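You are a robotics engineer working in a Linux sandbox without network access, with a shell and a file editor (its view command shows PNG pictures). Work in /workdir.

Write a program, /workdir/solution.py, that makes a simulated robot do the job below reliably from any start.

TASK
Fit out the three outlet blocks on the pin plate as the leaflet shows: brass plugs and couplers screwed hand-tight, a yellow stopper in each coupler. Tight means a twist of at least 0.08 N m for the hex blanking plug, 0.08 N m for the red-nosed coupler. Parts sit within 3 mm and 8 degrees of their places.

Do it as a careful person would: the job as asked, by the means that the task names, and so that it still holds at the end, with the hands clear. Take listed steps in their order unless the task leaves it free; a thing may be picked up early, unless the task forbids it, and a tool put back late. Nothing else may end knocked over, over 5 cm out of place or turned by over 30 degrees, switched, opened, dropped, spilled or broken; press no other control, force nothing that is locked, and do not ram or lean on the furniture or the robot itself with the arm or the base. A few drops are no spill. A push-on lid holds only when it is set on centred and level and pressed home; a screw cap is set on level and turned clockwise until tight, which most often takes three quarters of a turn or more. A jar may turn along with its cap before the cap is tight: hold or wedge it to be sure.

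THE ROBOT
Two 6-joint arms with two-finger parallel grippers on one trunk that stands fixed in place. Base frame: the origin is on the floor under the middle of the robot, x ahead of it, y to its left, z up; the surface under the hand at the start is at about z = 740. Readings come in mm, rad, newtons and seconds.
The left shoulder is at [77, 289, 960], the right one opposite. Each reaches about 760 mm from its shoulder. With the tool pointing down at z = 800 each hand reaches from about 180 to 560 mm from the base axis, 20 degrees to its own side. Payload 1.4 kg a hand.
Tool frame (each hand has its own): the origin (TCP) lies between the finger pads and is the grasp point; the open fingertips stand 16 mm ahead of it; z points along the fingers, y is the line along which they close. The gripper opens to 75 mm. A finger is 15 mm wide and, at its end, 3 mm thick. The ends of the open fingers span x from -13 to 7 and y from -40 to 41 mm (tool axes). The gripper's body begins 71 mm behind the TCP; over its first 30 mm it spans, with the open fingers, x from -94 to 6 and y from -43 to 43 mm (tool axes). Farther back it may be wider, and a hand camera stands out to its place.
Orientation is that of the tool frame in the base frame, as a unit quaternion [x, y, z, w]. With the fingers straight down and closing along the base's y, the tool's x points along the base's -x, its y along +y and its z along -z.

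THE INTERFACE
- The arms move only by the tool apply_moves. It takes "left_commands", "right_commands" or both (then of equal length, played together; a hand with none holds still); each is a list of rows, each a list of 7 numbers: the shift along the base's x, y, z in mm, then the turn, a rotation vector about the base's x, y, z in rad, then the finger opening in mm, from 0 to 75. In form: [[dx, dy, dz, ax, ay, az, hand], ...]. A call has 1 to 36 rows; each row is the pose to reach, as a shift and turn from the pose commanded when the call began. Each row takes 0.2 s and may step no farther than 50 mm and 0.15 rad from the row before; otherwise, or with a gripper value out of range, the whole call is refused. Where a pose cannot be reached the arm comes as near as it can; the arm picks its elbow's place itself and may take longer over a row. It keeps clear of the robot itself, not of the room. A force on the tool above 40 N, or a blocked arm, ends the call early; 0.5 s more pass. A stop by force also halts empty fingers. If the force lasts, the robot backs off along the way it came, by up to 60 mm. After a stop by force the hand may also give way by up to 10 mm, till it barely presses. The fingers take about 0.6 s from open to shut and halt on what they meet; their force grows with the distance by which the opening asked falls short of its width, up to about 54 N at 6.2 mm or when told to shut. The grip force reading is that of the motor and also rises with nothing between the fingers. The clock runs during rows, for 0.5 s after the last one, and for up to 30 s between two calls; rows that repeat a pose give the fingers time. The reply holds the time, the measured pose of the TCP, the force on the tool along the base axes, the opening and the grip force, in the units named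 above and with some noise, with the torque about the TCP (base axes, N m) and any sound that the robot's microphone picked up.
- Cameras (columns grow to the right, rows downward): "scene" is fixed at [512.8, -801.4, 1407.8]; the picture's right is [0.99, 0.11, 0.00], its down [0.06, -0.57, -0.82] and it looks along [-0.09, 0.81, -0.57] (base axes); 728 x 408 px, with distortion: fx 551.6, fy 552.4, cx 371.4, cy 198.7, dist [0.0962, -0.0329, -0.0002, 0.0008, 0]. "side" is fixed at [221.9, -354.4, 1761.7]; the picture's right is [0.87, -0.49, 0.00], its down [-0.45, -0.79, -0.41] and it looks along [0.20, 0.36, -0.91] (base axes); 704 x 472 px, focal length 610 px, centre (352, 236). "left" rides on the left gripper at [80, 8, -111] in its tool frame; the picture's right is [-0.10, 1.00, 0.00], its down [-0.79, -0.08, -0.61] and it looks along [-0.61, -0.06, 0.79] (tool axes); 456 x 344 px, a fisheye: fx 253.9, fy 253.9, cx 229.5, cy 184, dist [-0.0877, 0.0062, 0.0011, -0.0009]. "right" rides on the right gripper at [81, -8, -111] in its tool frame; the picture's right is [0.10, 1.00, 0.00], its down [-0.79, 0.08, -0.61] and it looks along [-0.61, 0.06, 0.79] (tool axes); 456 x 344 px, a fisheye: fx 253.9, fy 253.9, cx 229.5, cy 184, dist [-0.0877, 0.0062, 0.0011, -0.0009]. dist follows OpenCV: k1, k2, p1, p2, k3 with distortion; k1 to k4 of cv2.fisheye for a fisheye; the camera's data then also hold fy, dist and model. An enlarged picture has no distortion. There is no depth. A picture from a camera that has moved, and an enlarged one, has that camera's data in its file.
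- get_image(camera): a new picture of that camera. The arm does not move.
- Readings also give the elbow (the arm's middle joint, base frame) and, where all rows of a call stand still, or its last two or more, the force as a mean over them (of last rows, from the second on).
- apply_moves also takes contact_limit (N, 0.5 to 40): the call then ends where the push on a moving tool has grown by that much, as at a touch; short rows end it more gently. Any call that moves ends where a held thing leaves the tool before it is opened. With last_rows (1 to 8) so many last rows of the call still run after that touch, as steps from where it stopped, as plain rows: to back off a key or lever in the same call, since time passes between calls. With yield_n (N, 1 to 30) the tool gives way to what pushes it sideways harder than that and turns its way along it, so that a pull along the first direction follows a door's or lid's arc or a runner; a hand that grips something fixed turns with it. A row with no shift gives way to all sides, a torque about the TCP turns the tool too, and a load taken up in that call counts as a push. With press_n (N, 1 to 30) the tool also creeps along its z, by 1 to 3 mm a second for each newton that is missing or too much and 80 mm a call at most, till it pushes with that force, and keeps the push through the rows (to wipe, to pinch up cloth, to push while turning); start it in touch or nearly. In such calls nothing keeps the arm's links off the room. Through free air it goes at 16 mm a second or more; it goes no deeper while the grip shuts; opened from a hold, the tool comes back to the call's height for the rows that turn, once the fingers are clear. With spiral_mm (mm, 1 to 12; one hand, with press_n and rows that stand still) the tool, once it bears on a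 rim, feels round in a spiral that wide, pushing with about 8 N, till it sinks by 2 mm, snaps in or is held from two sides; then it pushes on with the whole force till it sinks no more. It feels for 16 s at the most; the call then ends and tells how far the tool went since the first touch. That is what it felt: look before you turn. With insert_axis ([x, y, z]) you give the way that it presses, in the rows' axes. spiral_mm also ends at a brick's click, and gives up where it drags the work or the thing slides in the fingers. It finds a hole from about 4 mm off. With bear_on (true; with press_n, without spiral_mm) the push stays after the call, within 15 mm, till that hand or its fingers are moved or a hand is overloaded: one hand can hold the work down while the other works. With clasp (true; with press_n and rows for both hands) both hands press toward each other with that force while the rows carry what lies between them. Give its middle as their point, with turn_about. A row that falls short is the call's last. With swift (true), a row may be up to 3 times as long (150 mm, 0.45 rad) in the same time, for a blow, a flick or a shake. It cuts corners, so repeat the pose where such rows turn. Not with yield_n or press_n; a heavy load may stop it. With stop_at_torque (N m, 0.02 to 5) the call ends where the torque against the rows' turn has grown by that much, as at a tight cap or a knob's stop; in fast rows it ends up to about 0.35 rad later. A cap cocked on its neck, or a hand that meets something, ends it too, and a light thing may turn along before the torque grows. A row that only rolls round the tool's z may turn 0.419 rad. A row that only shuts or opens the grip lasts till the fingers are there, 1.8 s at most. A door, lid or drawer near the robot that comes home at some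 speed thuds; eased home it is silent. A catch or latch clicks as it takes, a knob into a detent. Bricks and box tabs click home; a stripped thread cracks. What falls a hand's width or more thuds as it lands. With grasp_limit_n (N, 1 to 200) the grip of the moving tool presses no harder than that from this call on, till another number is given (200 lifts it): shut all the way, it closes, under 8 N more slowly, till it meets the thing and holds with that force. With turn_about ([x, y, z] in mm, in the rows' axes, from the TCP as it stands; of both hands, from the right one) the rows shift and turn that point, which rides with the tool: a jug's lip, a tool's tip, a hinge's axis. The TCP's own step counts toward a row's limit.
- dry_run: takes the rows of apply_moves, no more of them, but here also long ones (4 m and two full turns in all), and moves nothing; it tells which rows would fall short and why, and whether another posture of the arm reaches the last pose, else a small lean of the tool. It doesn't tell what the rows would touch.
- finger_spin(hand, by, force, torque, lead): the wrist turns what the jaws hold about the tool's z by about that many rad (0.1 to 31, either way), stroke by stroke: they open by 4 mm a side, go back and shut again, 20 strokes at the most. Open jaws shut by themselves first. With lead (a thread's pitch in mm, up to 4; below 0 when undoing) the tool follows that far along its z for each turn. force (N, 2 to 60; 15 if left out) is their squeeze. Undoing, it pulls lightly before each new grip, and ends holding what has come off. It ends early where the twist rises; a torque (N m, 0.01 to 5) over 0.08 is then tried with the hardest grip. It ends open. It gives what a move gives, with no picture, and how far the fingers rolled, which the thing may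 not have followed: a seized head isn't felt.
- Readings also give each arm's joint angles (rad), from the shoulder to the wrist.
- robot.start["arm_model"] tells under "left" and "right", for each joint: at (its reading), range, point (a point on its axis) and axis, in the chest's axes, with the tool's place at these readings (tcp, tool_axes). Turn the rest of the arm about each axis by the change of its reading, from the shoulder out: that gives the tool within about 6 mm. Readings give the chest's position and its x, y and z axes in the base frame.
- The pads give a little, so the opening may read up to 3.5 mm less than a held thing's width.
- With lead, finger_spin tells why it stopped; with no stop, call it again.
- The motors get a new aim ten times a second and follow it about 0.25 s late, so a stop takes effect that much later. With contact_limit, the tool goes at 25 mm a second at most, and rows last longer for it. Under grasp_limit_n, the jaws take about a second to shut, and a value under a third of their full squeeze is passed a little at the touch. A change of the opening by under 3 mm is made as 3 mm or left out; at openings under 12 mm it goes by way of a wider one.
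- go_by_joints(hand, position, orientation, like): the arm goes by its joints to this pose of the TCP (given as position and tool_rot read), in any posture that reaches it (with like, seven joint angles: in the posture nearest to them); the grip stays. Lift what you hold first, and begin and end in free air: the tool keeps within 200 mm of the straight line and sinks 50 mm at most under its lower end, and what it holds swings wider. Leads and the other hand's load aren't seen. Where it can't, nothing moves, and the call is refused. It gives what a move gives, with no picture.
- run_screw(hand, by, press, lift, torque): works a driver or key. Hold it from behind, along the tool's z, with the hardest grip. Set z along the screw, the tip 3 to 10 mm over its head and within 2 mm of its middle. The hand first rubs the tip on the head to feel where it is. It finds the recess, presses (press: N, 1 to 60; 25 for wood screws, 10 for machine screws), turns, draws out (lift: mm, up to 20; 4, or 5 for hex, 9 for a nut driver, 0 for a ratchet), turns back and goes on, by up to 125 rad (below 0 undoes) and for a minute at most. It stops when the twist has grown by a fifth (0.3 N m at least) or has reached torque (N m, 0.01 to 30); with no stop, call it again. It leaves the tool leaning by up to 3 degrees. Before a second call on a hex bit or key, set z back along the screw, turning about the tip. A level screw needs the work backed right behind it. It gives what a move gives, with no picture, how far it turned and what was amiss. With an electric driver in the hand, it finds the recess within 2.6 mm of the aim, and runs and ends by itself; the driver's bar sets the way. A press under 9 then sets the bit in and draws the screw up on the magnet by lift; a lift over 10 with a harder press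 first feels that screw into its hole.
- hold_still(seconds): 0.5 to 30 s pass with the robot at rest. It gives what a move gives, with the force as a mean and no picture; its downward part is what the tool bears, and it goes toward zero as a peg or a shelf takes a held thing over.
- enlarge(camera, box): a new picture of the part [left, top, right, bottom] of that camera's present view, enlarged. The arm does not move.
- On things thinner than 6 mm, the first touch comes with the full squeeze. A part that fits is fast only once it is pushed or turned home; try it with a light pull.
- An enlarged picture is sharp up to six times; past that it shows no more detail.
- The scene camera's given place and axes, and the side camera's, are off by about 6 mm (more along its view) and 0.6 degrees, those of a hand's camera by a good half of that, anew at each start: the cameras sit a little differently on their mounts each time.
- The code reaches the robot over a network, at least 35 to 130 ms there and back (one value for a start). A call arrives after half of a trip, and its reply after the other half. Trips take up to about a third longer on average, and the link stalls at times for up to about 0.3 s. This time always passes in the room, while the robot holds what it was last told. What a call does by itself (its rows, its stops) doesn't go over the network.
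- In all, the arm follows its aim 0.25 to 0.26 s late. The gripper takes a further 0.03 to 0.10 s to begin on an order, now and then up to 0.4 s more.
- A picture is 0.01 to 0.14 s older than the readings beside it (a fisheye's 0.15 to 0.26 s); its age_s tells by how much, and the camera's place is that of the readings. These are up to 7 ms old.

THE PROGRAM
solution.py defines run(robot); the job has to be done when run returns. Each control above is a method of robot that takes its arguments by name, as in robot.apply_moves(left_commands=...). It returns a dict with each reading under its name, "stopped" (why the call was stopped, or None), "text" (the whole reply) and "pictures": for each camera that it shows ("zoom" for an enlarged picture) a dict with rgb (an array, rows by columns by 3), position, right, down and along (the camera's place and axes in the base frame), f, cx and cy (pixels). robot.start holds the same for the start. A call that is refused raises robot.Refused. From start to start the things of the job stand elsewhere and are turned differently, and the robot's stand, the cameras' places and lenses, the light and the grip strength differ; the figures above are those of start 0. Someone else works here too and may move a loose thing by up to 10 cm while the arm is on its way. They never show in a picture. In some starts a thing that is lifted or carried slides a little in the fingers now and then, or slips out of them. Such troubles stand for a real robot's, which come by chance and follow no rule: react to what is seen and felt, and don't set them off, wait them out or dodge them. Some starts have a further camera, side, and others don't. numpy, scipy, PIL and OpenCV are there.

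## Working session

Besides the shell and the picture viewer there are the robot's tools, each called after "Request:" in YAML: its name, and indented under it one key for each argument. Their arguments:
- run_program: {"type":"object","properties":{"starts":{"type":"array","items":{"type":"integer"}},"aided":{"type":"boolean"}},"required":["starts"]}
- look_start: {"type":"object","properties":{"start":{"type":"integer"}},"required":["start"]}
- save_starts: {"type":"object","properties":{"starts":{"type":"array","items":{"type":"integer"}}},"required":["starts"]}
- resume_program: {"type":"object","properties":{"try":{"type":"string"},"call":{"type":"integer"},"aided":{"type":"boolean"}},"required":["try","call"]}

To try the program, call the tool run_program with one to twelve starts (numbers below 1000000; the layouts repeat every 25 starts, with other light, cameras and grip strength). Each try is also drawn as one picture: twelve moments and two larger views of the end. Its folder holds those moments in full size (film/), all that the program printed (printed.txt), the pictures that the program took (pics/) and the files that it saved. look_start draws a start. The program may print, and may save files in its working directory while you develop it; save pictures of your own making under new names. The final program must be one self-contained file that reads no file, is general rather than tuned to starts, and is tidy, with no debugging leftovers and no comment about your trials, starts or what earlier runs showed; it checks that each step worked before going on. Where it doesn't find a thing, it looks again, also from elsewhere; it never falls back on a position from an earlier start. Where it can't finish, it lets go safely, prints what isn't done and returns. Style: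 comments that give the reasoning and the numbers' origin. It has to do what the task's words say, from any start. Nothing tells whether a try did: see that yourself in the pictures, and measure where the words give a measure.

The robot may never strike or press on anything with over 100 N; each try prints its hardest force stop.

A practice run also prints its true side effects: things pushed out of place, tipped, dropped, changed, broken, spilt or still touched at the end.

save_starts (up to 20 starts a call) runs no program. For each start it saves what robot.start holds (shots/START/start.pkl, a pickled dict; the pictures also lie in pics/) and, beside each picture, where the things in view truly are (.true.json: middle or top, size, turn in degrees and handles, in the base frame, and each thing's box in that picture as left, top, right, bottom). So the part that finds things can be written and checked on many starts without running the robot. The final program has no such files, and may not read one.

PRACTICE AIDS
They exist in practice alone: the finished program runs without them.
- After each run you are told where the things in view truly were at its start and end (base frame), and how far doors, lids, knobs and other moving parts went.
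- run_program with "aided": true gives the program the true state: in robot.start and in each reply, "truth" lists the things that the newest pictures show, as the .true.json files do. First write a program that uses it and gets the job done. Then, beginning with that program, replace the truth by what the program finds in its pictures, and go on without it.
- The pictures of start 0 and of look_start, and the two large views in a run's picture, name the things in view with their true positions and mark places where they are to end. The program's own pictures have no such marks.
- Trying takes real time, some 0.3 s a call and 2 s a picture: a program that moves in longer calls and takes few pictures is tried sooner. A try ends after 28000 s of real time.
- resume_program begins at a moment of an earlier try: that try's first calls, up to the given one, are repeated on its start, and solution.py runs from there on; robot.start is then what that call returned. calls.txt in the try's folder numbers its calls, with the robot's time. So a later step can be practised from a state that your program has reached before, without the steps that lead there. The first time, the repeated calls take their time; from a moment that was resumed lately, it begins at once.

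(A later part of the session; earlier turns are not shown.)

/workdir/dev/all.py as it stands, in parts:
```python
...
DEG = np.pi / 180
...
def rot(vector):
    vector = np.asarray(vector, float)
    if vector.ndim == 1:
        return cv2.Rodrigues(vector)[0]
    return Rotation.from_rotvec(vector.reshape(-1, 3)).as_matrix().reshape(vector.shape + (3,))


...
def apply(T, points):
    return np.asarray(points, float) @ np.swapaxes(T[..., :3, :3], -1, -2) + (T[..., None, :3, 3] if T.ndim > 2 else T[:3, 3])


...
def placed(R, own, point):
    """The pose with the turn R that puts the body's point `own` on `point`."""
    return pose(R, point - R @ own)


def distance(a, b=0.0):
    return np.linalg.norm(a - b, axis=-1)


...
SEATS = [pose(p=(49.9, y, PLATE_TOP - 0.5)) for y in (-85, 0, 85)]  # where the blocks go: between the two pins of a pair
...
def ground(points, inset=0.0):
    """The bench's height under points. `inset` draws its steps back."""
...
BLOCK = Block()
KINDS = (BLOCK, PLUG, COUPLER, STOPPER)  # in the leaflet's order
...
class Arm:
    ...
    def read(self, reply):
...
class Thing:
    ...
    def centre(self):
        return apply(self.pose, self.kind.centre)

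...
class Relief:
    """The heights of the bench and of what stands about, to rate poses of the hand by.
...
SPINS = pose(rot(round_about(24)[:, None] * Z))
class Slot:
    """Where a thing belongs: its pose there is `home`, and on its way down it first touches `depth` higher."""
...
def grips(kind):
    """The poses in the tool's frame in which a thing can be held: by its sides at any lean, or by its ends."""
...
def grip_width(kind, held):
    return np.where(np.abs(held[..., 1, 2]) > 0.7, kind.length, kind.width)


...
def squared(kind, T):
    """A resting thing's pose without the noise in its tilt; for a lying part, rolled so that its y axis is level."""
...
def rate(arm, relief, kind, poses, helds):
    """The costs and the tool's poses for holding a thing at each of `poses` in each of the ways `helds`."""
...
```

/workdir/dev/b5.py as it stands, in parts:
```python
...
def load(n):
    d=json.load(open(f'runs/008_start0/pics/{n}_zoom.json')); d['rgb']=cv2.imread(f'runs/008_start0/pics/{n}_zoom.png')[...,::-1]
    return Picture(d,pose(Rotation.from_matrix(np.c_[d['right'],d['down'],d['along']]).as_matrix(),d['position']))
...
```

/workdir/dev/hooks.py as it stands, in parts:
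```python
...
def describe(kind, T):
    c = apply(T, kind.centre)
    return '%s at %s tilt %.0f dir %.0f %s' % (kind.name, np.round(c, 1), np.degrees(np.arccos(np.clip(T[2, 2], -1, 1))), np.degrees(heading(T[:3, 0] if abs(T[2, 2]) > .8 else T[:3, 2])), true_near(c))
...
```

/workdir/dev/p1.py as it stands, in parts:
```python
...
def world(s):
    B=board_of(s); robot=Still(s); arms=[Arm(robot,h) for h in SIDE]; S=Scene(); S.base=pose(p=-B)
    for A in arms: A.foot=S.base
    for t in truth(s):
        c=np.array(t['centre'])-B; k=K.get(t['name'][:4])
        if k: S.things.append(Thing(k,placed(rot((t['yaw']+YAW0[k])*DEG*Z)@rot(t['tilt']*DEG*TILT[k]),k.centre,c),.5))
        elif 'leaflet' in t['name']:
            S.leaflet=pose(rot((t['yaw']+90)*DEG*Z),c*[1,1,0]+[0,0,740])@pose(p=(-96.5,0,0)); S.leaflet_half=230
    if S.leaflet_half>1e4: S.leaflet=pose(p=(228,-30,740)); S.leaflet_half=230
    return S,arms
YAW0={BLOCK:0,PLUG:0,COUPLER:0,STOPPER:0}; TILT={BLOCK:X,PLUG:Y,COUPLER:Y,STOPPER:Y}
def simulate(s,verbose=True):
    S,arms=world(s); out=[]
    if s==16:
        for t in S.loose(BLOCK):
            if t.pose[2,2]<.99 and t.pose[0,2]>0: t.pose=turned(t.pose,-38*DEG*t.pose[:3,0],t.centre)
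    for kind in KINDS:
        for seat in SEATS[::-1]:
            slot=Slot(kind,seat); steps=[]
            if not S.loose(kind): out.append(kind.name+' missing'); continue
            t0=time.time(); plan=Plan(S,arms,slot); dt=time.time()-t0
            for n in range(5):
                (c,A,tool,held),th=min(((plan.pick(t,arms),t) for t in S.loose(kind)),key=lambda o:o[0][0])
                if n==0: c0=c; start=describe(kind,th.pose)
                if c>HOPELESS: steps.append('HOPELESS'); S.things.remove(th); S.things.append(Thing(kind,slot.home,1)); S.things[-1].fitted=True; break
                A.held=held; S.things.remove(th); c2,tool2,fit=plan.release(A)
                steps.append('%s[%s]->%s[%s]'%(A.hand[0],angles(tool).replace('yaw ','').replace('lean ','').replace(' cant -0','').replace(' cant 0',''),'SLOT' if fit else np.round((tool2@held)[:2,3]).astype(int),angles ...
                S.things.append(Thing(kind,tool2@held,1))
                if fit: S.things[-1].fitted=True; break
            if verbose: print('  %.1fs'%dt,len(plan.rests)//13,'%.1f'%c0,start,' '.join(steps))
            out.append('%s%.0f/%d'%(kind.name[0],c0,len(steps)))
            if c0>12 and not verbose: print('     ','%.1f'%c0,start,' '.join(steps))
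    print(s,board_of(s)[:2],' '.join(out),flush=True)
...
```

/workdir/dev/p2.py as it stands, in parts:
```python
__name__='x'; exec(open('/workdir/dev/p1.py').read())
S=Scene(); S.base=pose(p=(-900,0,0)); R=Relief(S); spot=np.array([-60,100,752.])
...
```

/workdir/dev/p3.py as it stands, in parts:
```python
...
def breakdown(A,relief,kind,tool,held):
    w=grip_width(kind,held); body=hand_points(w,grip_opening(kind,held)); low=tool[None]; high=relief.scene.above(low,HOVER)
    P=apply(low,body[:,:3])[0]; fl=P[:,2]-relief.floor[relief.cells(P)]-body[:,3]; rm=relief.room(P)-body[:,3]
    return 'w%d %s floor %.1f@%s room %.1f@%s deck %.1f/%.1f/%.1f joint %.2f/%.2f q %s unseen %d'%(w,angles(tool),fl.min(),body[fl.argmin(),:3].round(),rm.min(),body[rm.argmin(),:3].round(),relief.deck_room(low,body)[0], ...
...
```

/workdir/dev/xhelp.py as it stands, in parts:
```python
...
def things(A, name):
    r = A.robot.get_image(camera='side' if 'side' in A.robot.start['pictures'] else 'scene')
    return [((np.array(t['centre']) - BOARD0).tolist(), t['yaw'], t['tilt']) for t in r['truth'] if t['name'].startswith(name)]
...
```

View /tmp/kv.png

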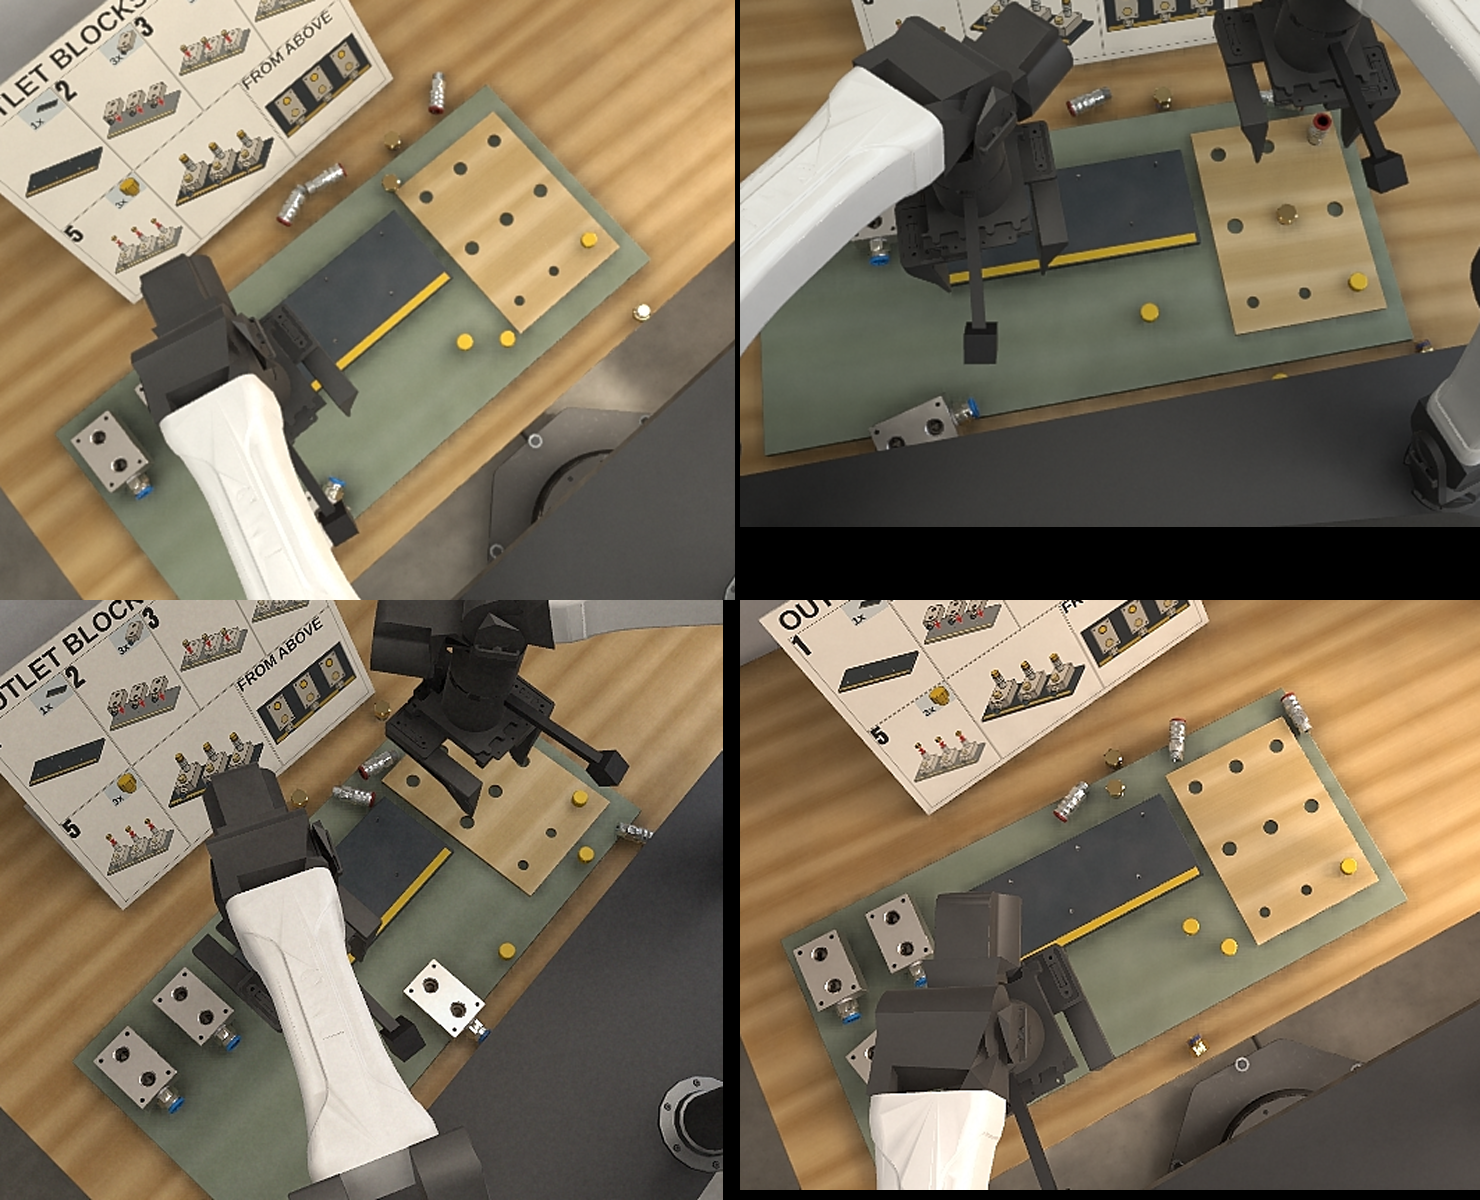

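```bash
cd /workdir && ls runs | tr '\n' ' '; grep -l " have " runs/*/log.txt; grep -h " have " runs/026_start35/log.txt | cut -c1-150; python3 - <<'E'
import json,glob
for s in (10,19):
  for f in glob.glob(f'/workdir/shots/{s}/pics/*side.true.json'):
    for t in json.load(open(f))['things']:
        if t['name'][:3]=='red': print(s,t)
E
```

```text
002_start1 004_start0 005_start0 006_start0 006_start8 007_start0 008_start0 009_start0 010_start0 011_start0 012_start0 013_start0 014_start0 015_start0 016_start0 017_start0 018_start0 019_start0 020_start0 021_start0 022_start25 022_start27 022_start30 022_start32 022_start35 022_start38 022_start41 022_start42 022_start43 022_start47 023_start0 024_start25 024_start35 024_start41 025_start25 025_start30 025_start35 026_start25 026_start30 026_start35 027_start25 027_start27 027_start30 028_start25 028_start26 028_start27 028_start28 028_start30 028_start32 028_start33 028_start38 029_start33 runs/025_start25/log.txt
runs/025_start30/log.txt
runs/025_start35/log.txt
runs/026_start25/log.txt
runs/026_start30/log.txt
runs/026_start35/log.txt
runs/028_start25/log.txt
runs/028_start26/log.txt
runs/028_start27/log.txt
runs/028_start28/log.txt
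runs/028_start30/log.txt
runs/028_start32/log.txt
runs/028_start33/log.txt
runs/028_start38/log.txt
  55   have 0.21 plug at [  -4.1 -230.2  769.1] tilt 178 dir 32 | true stopper off [80.9 54.8  8.1] yaw -90 tilt 0
  55   have 0.48 plug at [-190.9 -277.1  750.9] tilt 180 dir 47 | true plug off [-0.9 -0.1 -0.1] yaw 167 tilt 180
  55   have 0.73 stopper at [-81.  -93.  762.8] tilt 1 dir 12 | true stopper off [-0.  -0.   1.8] yaw -130 tilt 0
  55   have 0.61 stopper at [-111.  -132.8  762.3] tilt 0 dir 15 | true stopper off [-0.   0.2  1.3] yaw -55 tilt 0
  55   have 0.66 stopper at [ -85.1 -284.9  762.1] tilt 1 dir -0 | true stopper off [-0.1  0.1  1.1] yaw -90 tilt 0
  55   have 0.83 block at [ 73.6 201.6 764.3] tilt 1 dir 1 | true block off [ 0.6  1.6 -0.7] yaw 0 tilt 0
  55   have 0.39 stopper at [ -5.1 109.8 773.3] tilt 96 dir -180 | true block off [-78.1 -90.2   8.3] yaw 0 tilt 0
  55   have 0.62 coupler at [ 186.2 -275.4  751. ] tilt 90 dir 135 | true coupler off [ 4.2 -0.4  2. ] yaw 46 tilt 89
  55   have 0.38 plug at [ 172.6 -189.7  753. ] tilt 0 dir 53 | true plug off [4.6 1.3 2. ] yaw -127 tilt 0
  55   have 0.62 coupler at [189.5 -95.9 752.4] tilt 90 dir -100 | true coupler off [4.5 2.1 3.4] yaw 170 tilt 89
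  55   have 0.38 plug at [ 126.3 -150.2  765.6] tilt 1 dir 24 | true plug off [3.3 1.8 2.6] yaw 83 tilt 0
  55   have 0.46 coupler at [190.  -43.2 752.3] tilt 89 dir 114 | true coupler off [5.  2.8 3.3] yaw -156 tilt 89
  55   have 0.83 block at [ 73.7 287.6 765.7] tilt 1 dir 0 | true block off [0.7 0.6 0.7] yaw 0 tilt 0
  55   have 0.78 block at [-128.2  158.7  764.3] tilt 1 dir 116 | true block off [-1.2 -2.3 -0.7] yaw 116 tilt 0
10 {'name': 'red-nosed coupler', 'centre': [630.0, 37.0, 749.0], 'size': [20.0, 20.0, 50.0], 'yaw': 170.0, 'tilt': 89, 'foot_top_z': [735.0, 764.0], 'box': [232, 162, 263, 184]}
10 {'name': 'red-nosed coupler', 'centre': [631.0, 88.0, 749.0], 'size': [20.0, 20.0, 50.0], 'yaw': -156.0, 'tilt': 89, 'foot_top_z': [735.0, 764.0], 'box': [212, 177, 235, 207]}
10 {'name': 'red-nosed coupler', 'centre': [627.0, -140.0, 749.0], 'size': [20.0, 20.0, 50.0], 'yaw': 46.0, 'tilt': 89, 'foot_top_z': [735.0, 764.0], 'box': [320, 97, 332, 127]}
19 {'name': 'red-nosed coupler', 'centre': [471.0, -76.0, 762.0], 'size': [20.0, 20.0, 50.0], 'yaw': -62.0, 'tilt': 91, 'foot_top_z': [752.0, 772.0], 'box': [318, 174, 349, 190]}
19 {'name': 'red-nosed coupler', 'centre': [476.0, -129.0, 761.0], 'size': [20.0, 20.0, 50.0], 'yaw': 165.0, 'tilt': 89, 'foot_top_z': [747.0, 776.0], 'box': [336, 148, 366, 171]}
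19 {'name': 'red-nosed coupler', 'centre': [182.0, -261.0, 757.0], 'size': [20.0, 20.0, 50.0], 'yaw': -53.0, 'tilt': 107, 'foot_top_z': [737.0, 776.0], 'box': [520, 201, 550, 217]}
```

```bash
cd /workdir && python3 - <<'E'
s=open('dev/p1.py').read()
s=s.replace("if k: S.things.append(Thing(k,placed(rot((t['yaw']+YAW0[k])*DEG*Z)@rot(t['tilt']*DEG*TILT[k]),k.centre,c),.5))",
"""if k:
            Ts=[placed(rot(t['yaw']*DEG*Z)@rot(sg*t['tilt']*DEG*X),k.centre,c) for sg in ((1,-1) if os.environ.get('SG') else (-1,1))]
            def miss(T): P=apply(T,k.hull); return round(abs((P[:,2]-ground(P,1)).min())/3)
            S.things.append(Thing(k,min(Ts,key=miss),.5))""")
i=s.index("    if s==16:"); j=s.index("    for kind in KINDS:"); s=s[:i]+s[j:]
open('dev/p1.py','w').write(s)
E
(timeout 570 python3 dev/p1.py q 10 16 19 0 1 2 3 4 5 7 9 11 > /tmp/a.txt & timeout 570 python3 dev/p1.py q 6 18 8 12 13 14 15 17 20 21 22 23 24 > /tmp/b.txt; wait; cat /tmp/a.txt /tmp/b.txt | cut -c1-170)
```

```text
      14.9 coupler at [186. -47. 749.] tilt 89 dir -66  l[-66 46]->[-125  140][60 45] l[60 -25]->[ -42 -188][-15 65] l[-45 15]->SLOT[45 15]
      31.4 coupler at [185. -98. 749.] tilt 89 dir -100  HOPELESS
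10 [445. 135.] b0/1 b0/1 b2/1 p2/1 p3/2 p8/3 c8/2 c15/3 c31/1 s0/1 s0/1 s1/1
      1188.0 block at [-155.  167.  764.] tilt 19 dir 104  HOPELESS
16 [345. -15.] b0/1 b0/1 b1188/1 p0/1 p0/1 p9/3 c2/1 c5/2 c6/2 s0/1 s0/1 s3/2
      13.0 coupler at [-163. -296.  757.] tilt 107 dir -143  r[37 -18]->[ -29 -266][-60 -35] r[120 -25]->[  70 -244][60 65] r[15 5]->SLOT[75 5]
19 [345.  35.] b0/1 b0/1 b0/1 p1/1 p0/1 p1/1 c7/2 c7/3 c13/3 s1/1 s1/1 s1/1
0 [395.  35.] b0/1 b0/1 b1/1 p1/1 p0/1 p0/1 c3/2 c7/3 c8/3 s1/1 s1/1 s2/1
1 [395. 135.] b0/1 b0/1 b0/1 p0/1 p0/1 p1/1 c4/2 c5/2 c11/3 s0/1 s0/1 s1/1
2 [395.  85.] b0/1 b0/1 b3/2 p0/1 p1/1 p9/3 c2/1 c7/3 c10/3 s0/1 s0/1 s1/1
3 [395. -65.] b0/1 b1/1 b3/2 p0/1 p0/1 p0/1 c7/3 c7/3 c7/3 s1/1 s1/1 s1/1
4 [445. -65.] b0/1 b2/1 b3/2 p1/1 p0/1 p1/1 c7/2 c8/3 c7/3 s1/1 s1/1 s2/1
      13.8 coupler at [ 173. -237.  750.] tilt 91 dir -61  r[119 6 cant -15]->[ -55 -180][120 5] r[-60 -25]->[ -42 -202][75 65] l[-45 30]->SLOT[30 30]
5 [445. 135.] b0/1 b0/1 b0/1 p0/1 p4/1 p8/3 c4/2 c10/3 c14/3 s0/1 s1/1 s1/1
7 [395. -15.] b0/1 b1/1 b1/1 p1/1 p0/1 p8/3 c3/2 c8/3 c8/3 s0/1 s1/1 s0/1
9 [445.  35.] b0/1 b0/1 b0/1 p3/2 p2/1 p0/1 c4/2 c10/3 c11/3 s1/1 s1/1 s1/1
11 [445.  85.] b0/1 b0/1 b1/1 p1/1 p3/1 p2/1 c8/3 c9/3 c11/3 s0/1 s1/1 s2/1
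      20.5 coupler at [137. -39. 762.] tilt 91 dir -65  l[-65 19 cant 15]->[-112  187][-90 20] l[-90 -25]->[ -42 -188][-15 65] r[75 40]->SLOT[90 40]
6 [445.  85.] b0/1 b0/1 b1/1 p4/2 p5/1 p3/1 c5/2 c10/3 c20/3 s0/1 s1/1 s2/1
18 [445.  85.] b0/1 b0/1 b3/2 p0/1 p3/2 p7/3 c7/3 c9/3 c12/3 s0/1 s2/1 s5/2
8 [345.  85.] b0/1 b0/1 b3/2 p0/1 p0/1 p0/1 c4/2 c5/2 c7/3 s0/1 s0/1 s1/1
12 [395. -65.] b0/1 b1/1 b3/2 p0/1 p1/1 p2/1 c4/2 c4/2 c7/3 s1/1 s0/1 s0/1
      15.7 coupler at [ 177. -153.  749.] tilt 89 dir -33  r[-33 6 cant 15]->[ -55 -180][-60 5] r[-60 -25]->[  70 -244][60 65] r[15 20]->SLOT[90 20]
13 [395.  85.] b0/1 b0/1 b0/1 p0/1 p2/1 p8/3 c4/2 c5/2 c16/3 s0/1 s0/1 s1/1
14 [445.  85.] b0/1 b0/1 b1/1 p1/1 p3/2 p3/1 c3/2 c9/3 c12/3 s0/1 s1/1 s2/1
15 [395.  35.] b0/1 b0/1 b3/1 p1/1 p0/1 p0/1 c7/3 c8/3 c8/3 s0/1 s1/1 s1/1
17 [395. -65.] b0/1 b0/1 b3/2 p0/1 p1/1 p1/1 c6/2 c7/3 c8/3 s1/1 s1/1 s6/3
20 [345.  35.] b0/1 b0/1 b3/2 p1/1 p0/1 p0/1 c6/3 c8/3 c10/3 s0/1 s1/1 s0/1
21 [395. -65.] b0/1 b1/1 b3/2 p0/1 p0/1 p4/1 c5/2 c5/2 c8/3 s1/1 s1/1 s1/1
22 [345.  35.] b0/1 b0/1 b5/2 p2/1 p0/1 p9/3 c6/3 c7/3 c8/3 s0/1 s1/1 s0/1
23 [395.  85.] b0/1 b0/1 b0/1 p1/1 p1/1 p0/1 c4/2 c8/3 c11/3 s0/1 s1/1 s1/1
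      13.9 coupler at [-165. -238.  749.] tilt 89 dir 91  r[1 -15 cant 1]->[ -67 -216][-90 0] r[0 -25]->[  70 -244][60 65] r[60 30]->SLOT[60 30]
24 [345. -15.] b0/1 b0/1 b3/2 p0/1 p0/1 p0/1 c2/1 c5/2 c14/3 s0/1 s0/1 s0/1
```

```bash
cd /workdir && sed -i 's/key=lambda o:o\[0\]\[0\])/key=lambda o:o[0][0]-8*within(o[1].centre,(PLATE[0],300,-170,170)))/' dev/p1.py && (timeout 570 python3 dev/p1.py v 10 13 19 > /tmp/a.txt & SG=1 timeout 570 python3 dev/p1.py v 6 18 10 > /tmp/b.txt; wait; cat /tmp/a.txt /tmp/b.txt | grep -v "block\|stopper\|plug" | cut -c1-190);  python3 dev/p3.py "[(13,177,-153),(5,173,-237),(24,-165,-238),(19,-163,-296)]"
```

```text
  3.9s 20 14.8 coupler at [186. -47. 749.] tilt 89 dir -66  l[-66 46]->[-125  140][60 45] l[60 -25]->[ -42 -188][-15 65] l[-45 15]->SLOT[60 15]
  3.9s 20 8.2 coupler at [ 182. -275.  749.] tilt 89 dir 136  r[-44 44]->[ -42 -188][-60 -45] l[-45 15]->SLOT[45 15]
  3.6s 20 31.4 coupler at [185. -98. 749.] tilt 89 dir -100  HOPELESS
10 [445. 135.] b0/1 b0/1 b2/1 p2/1 p3/2 p8/3 c15/3 c8/2 c31/1 s0/1 s0/1 s1/1
  4.1s 21 4.2 coupler at [  82. -364.  749.] tilt 89 dir 178  r[-2 44]->[  14 -188][-75 -45] l[-90 30]->SLOT[60 30]
  5.0s 21 4.8 coupler at [ 138. -241.  762.] tilt 91 dir -101  r[-101 -31]->[ -42 -202][75 60] l[-60 20]->SLOT[60 20]
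  4.4s 21 15.7 coupler at [ 177. -153.  749.] tilt 89 dir -33  r[-33 6 cant 15]->[ -55 -180][-60 5] r[-60 -25]->[  70 -244][60 65] r[15 20]->SLOT[90 20]
13 [395.  85.] b0/1 b0/1 b0/1 p0/1 p2/1 p8/3 c4/2 c5/2 c16/3 s0/1 s0/1 s1/1
  5.4s 22 6.5 coupler at [ 131. -164.  761.] tilt 89 dir -105  r[75 44]->[ -42 -244][-75 -45] r[28 9]->[ -27 -166][-60 10] l[-60 30]->SLOT[60 30]
  4.8s 20 4.1 coupler at [ -14.  -188.   767.9] tilt 90 dir -60  r[-60 -30]->[  0 246][45 60] l[15 10]->SLOT[-15 10]
  5.5s 22 13.0 coupler at [-163. -296.  757.] tilt 107 dir -143  r[37 -18]->[ -29 -266][-60 -35] r[120 -25]->[  70 -244][60 65] r[15 5]->SLOT[75 5]
19 [345.  35.] b0/1 b0/1 b0/1 p1/1 p0/1 p1/1 c7/3 c4/2 c13/3 s1/1 s1/1 s1/1
  4.1s 20 9.5 coupler at [137. -39. 762.] tilt 91 dir 115  l[-65 36]->[-99 184][60 35] l[-120 -25]->[ -84 -202][-45 65] l[-60 20]->SLOT[60 20]
  3.9s 20 8.0 coupler at [ 108. -326.  762.] tilt 91 dir -1  r[-1 9 cant 15]->[ -27 -166][-60 10] r[-60 -25]->[ -84 -202][75 65] l[-75 25]->SLOT[45 25]
  4.0s 20 11.7 coupler at [ 146. -183.  762.] tilt 90 dir -30  r[-30 30]->[-84  81][90 30] l[90 -25]->[ -14 -188][0 65] r[75 40]->SLOT[90 40]
6 [445.  85.] b0/1 b0/1 b1/1 p4/1 p4/2 p7/3 c10/3 c8/3 c12/3 s0/1 s1/1 s2/1
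  3.9s 20 5.7 coupler at [185. -69. 750.] tilt 91 dir -146  r[34 41]->[-85  -6][150 -48] l[-28 26]->[-99 184][60 25] l[-30 15]->SLOT[60 15]
  3.4s 17 4.6 coupler at [-112.   162.   761.9] tilt 90 dir -120  l[-120 -25]->[ -70 -188][-30 65] l[-45 25]->SLOT[45 25]
  4.8s 20 10.3 coupler at [ 160. -286.  758.] tilt 113 dir -11  r[-11 27]->[-112  137][90 50] l[90 -25]->[ -42 -188][-30 65] l[-15 40]->SLOT[30 40]
18 [445.  85.] b0/1 b0/1 b3/2 p0/1 p3/2 p7/3 c6/3 c5/2 c10/3 s0/1 s2/1 s8/3
  4.2s 20 11.4 coupler at [186. -47. 749.] tilt 89 dir 114  l[-66 44]->[-112  218][120 -45] l[75 15]->SLOT[60 15]
  4.4s 20 10.9 coupler at [ 182. -275.  749.] tilt 89 dir -44  r[-44 46]->[-97  84][60 45] l[60 -25]->[ -42 -188][-15 65] l[-45 15]->SLOT[45 15]
  4.2s 20 37.2 coupler at [185. -98. 749.] tilt 89 dir 80  HOPELESS
10 [445. 135.] b0/1 b0/1 b2/1 p2/1 p3/2 p8/3 c11/2 c11/3 c37/1 s0/1 s0/1 s1/1
13 [395.  85.] coupler at [ 177. -153.  749.] tilt 89 dir -33  leaflet [ -51. -123.] cost 7.4 right
     w19 yaw -33 lean 41 cant -0 floor 1.2@[  6. -22.  16.] room 22.9@[-21.  24.   0.] deck 258.9/258.9/258.9 joint 0.52/0.43 q [0.5 1.2 1.  0.6 2.2 1. ] unseen 0
5 [445. 135.] coupler at [ 173. -237.  750.] tilt 91 dir -61  leaflet [ -55. -207.] cost 12.3 right
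     w19 yaw 119 lean 6 cant -15 floor -1.3@[ 6. 22. 16.] room 22.9@[  6. -24.   0.] deck 348.3/343.2/320.6 joint 0.14/0.28 q [ 0.4  1.3  0.6  1.   1.4 -1.7] unseen 0
24 [345. -15.] coupler at [-165. -238.  749.] tilt 89 dir 91  leaflet [-382. -269.] cost 13.2 right
     w50 yaw 1 lean -15 cant 1 floor -0.8@[-13. -38.   8.] room 4.7@[-51. -49. -33.] deck 16.5/19.8/55.8 joint 0.52/0.66 q [0.2 0.4 2.5 0.5 1.5 0.2] unseen 0
19 [345.  35.] coupler at [-163. -296.  757.] tilt 107 dir -143  leaflet [-367. -285.] cost 12.0 right
     w19 yaw 37 lean -18 cant 0 floor 2.8@[ -6. -22.  16.] room 2.3@[-30.  26. -10.] deck 12.8/17.4/30.2 joint 0.63/0.55 q [ 0.5  0.4  2.4  0.6  1.6 -0.2] unseen 0
```

```bash
cd /workdir && cat > dev/p4.py <<'E'
import sys; args=sys.argv[1]; sys.argv[1]='[]'
exec(open('/workdir/dev/p3.py').read())
for s,x,y in eval(args):
    S,arms=world(s); th=min(S.things,key=lambda t:distance(t.centre[:2],[x,y]))
    S.things=[t for t in S.things if t is th or KINDS.index(t.kind)>KINDS.index(th.kind) or th.kind is BLOCK]
    for built in (0,1):
        if built: S.things+=[Thing(k,Slot(k,seat).home,1,True) for k in KINDS[:KINDS.index(th.kind)] for seat in SEATS]
        G=grips(th.kind); R=Relief(S,without=[th]); T=squared(th.kind,th.pose)
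        print(s,describe(th.kind,th.pose),'built',built)
        for A in arms:
            c,tools=rate(A,R,th.kind,T@SPINS,G)
            for w in np.unique(grip_width(th.kind,G)):
                cc=np.where(grip_width(th.kind,G)==w,c,np.inf); b=np.unravel_index(cc.argmin(),cc.shape)
                if cc[b]<1e3: print('   ',A.hand,'%.1f'%cc[b],breakdown(A,R,th.kind,tools[b],G[b[1]]))
E
python3 dev/p4.py "[(10,185,-98),(10,186,-47),(13,177,-153)]"
```

```text
10 coupler at [185. -98. 749.] tilt 89 dir -100  built 0
    left 99.4 w19 yaw 81 lean -1 cant -30 floor -6.3@[-6. 22. 16.] room 16.0@[ -6. -22.  16.] deck 305.7/295.9/275.8 joint 0.27/0.26 q [0.4 1.2 1.  0.4 1.7 1.8] unseen 0
    left 4.1 w50 yaw -10 lean 45 cant -1 floor -1.2@[  90.   22. -107.] room 22.9@[-21.  40.   0.] deck 279.0/279.1/279.2 joint 0.66/0.62 q [0.5 1.1 1.1 0.1 1.8 0.2] unseen 0
    right 26.5 w19 yaw 80 lean 44 cant -15 floor -4.2@[ 6. 22. 16.] room 16.0@[ -6. -22.  16.] deck 342.8/337.1/325.5 joint 0.24/0.39 q [ 0.4  1.3  0.7  0.4  1.1 -0.9] unseen 0
10 coupler at [185. -98. 749.] tilt 89 dir -100  built 1
    left 101.0 w19 yaw 81 lean -1 cant -30 floor -6.3@[-6. 22. 16.] room 6.0@[  7.  45. -71.] deck 305.7/295.9/275.8 joint 0.27/0.26 q [0.4 1.2 1.  0.4 1.7 1.8] unseen 0
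    right 26.5 w19 yaw 80 lean 44 cant -15 floor -4.2@[ 6. 22. 16.] room 16.0@[ -6. -22.  16.] deck 342.8/337.1/325.5 joint 0.24/0.39 q [ 0.4  1.3  0.7  0.4  1.1 -0.9] unseen 0
10 coupler at [186. -47. 749.] tilt 89 dir -66  built 0
    left 1.7 w19 yaw -66 lean 46 cant -0 floor 1.1@[  6. -22.  16.] room 11.7@[-4. 23.  8.] deck 365.2/365.2/365.2 joint 0.40/0.32 q [ 0.2  1.2  0.9  0.5  1.  -0.7] unseen 0
    left 4.2 w50 yaw 24 lean 45 cant -1 floor -1.2@[  90.   22. -107.] room 15.5@[-13. -38.   8.] deck 288.3/288.1/287.8 joint 0.47/0.41 q [0.5 1.2 1.  0.4 2.1 0.7] unseen 0
10 coupler at [186. -47. 749.] tilt 89 dir -66  built 1
    left 5.9 w19 yaw -66 lean 41 cant -0 floor 1.2@[  6. -22.  16.] room 6.0@[ 102.  -22. -123.] deck 372.8/372.8/372.8 joint 0.21/0.06 q [ 0.3  1.3  0.7  0.6  1.  -0.8] unseen 0
13 coupler at [ 177. -153.  749.] tilt 89 dir -33  built 0
    left 0.9 w19 yaw -33 lean 41 cant -0 floor 1.0@[  6. -22.  16.] room 31.5@[-40.  30. -21.] deck 249.7/249.7/249.7 joint 0.57/0.50 q [0.6 1.2 1.  0.2 1.6 0. ] unseen 0
    right 0.9 w19 yaw -33 lean 41 cant -0 floor 1.2@[  6. -22.  16.] room 22.9@[-21.  24.   0.] deck 258.9/258.9/258.9 joint 0.52/0.43 q [0.5 1.2 1.  0.6 2.2 1. ] unseen 0
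13 coupler at [ 177. -153.  749.] tilt 89 dir -33  built 1
    left 53.6 w19 yaw -33 lean 31 cant -15 floor -4.2@[ 6. 22. 16.] room -2.0@[  90.  -22. -107.] deck 257.4/260.5/267.0 joint 0.21/0.03 q [0.5 1.3 0.7 0.6 1.3 0.1] unseen 0
    right 8.7 w19 yaw -33 lean 6 cant 15 floor -2.0@[  6. -22.  16.] room 7.3@[-95.  41. -54.] deck 284.5/281.4/275.1 joint 0.18/0.26 q [0.3 1.3 0.7 0.9 1.5 0.9] unseen 0
```

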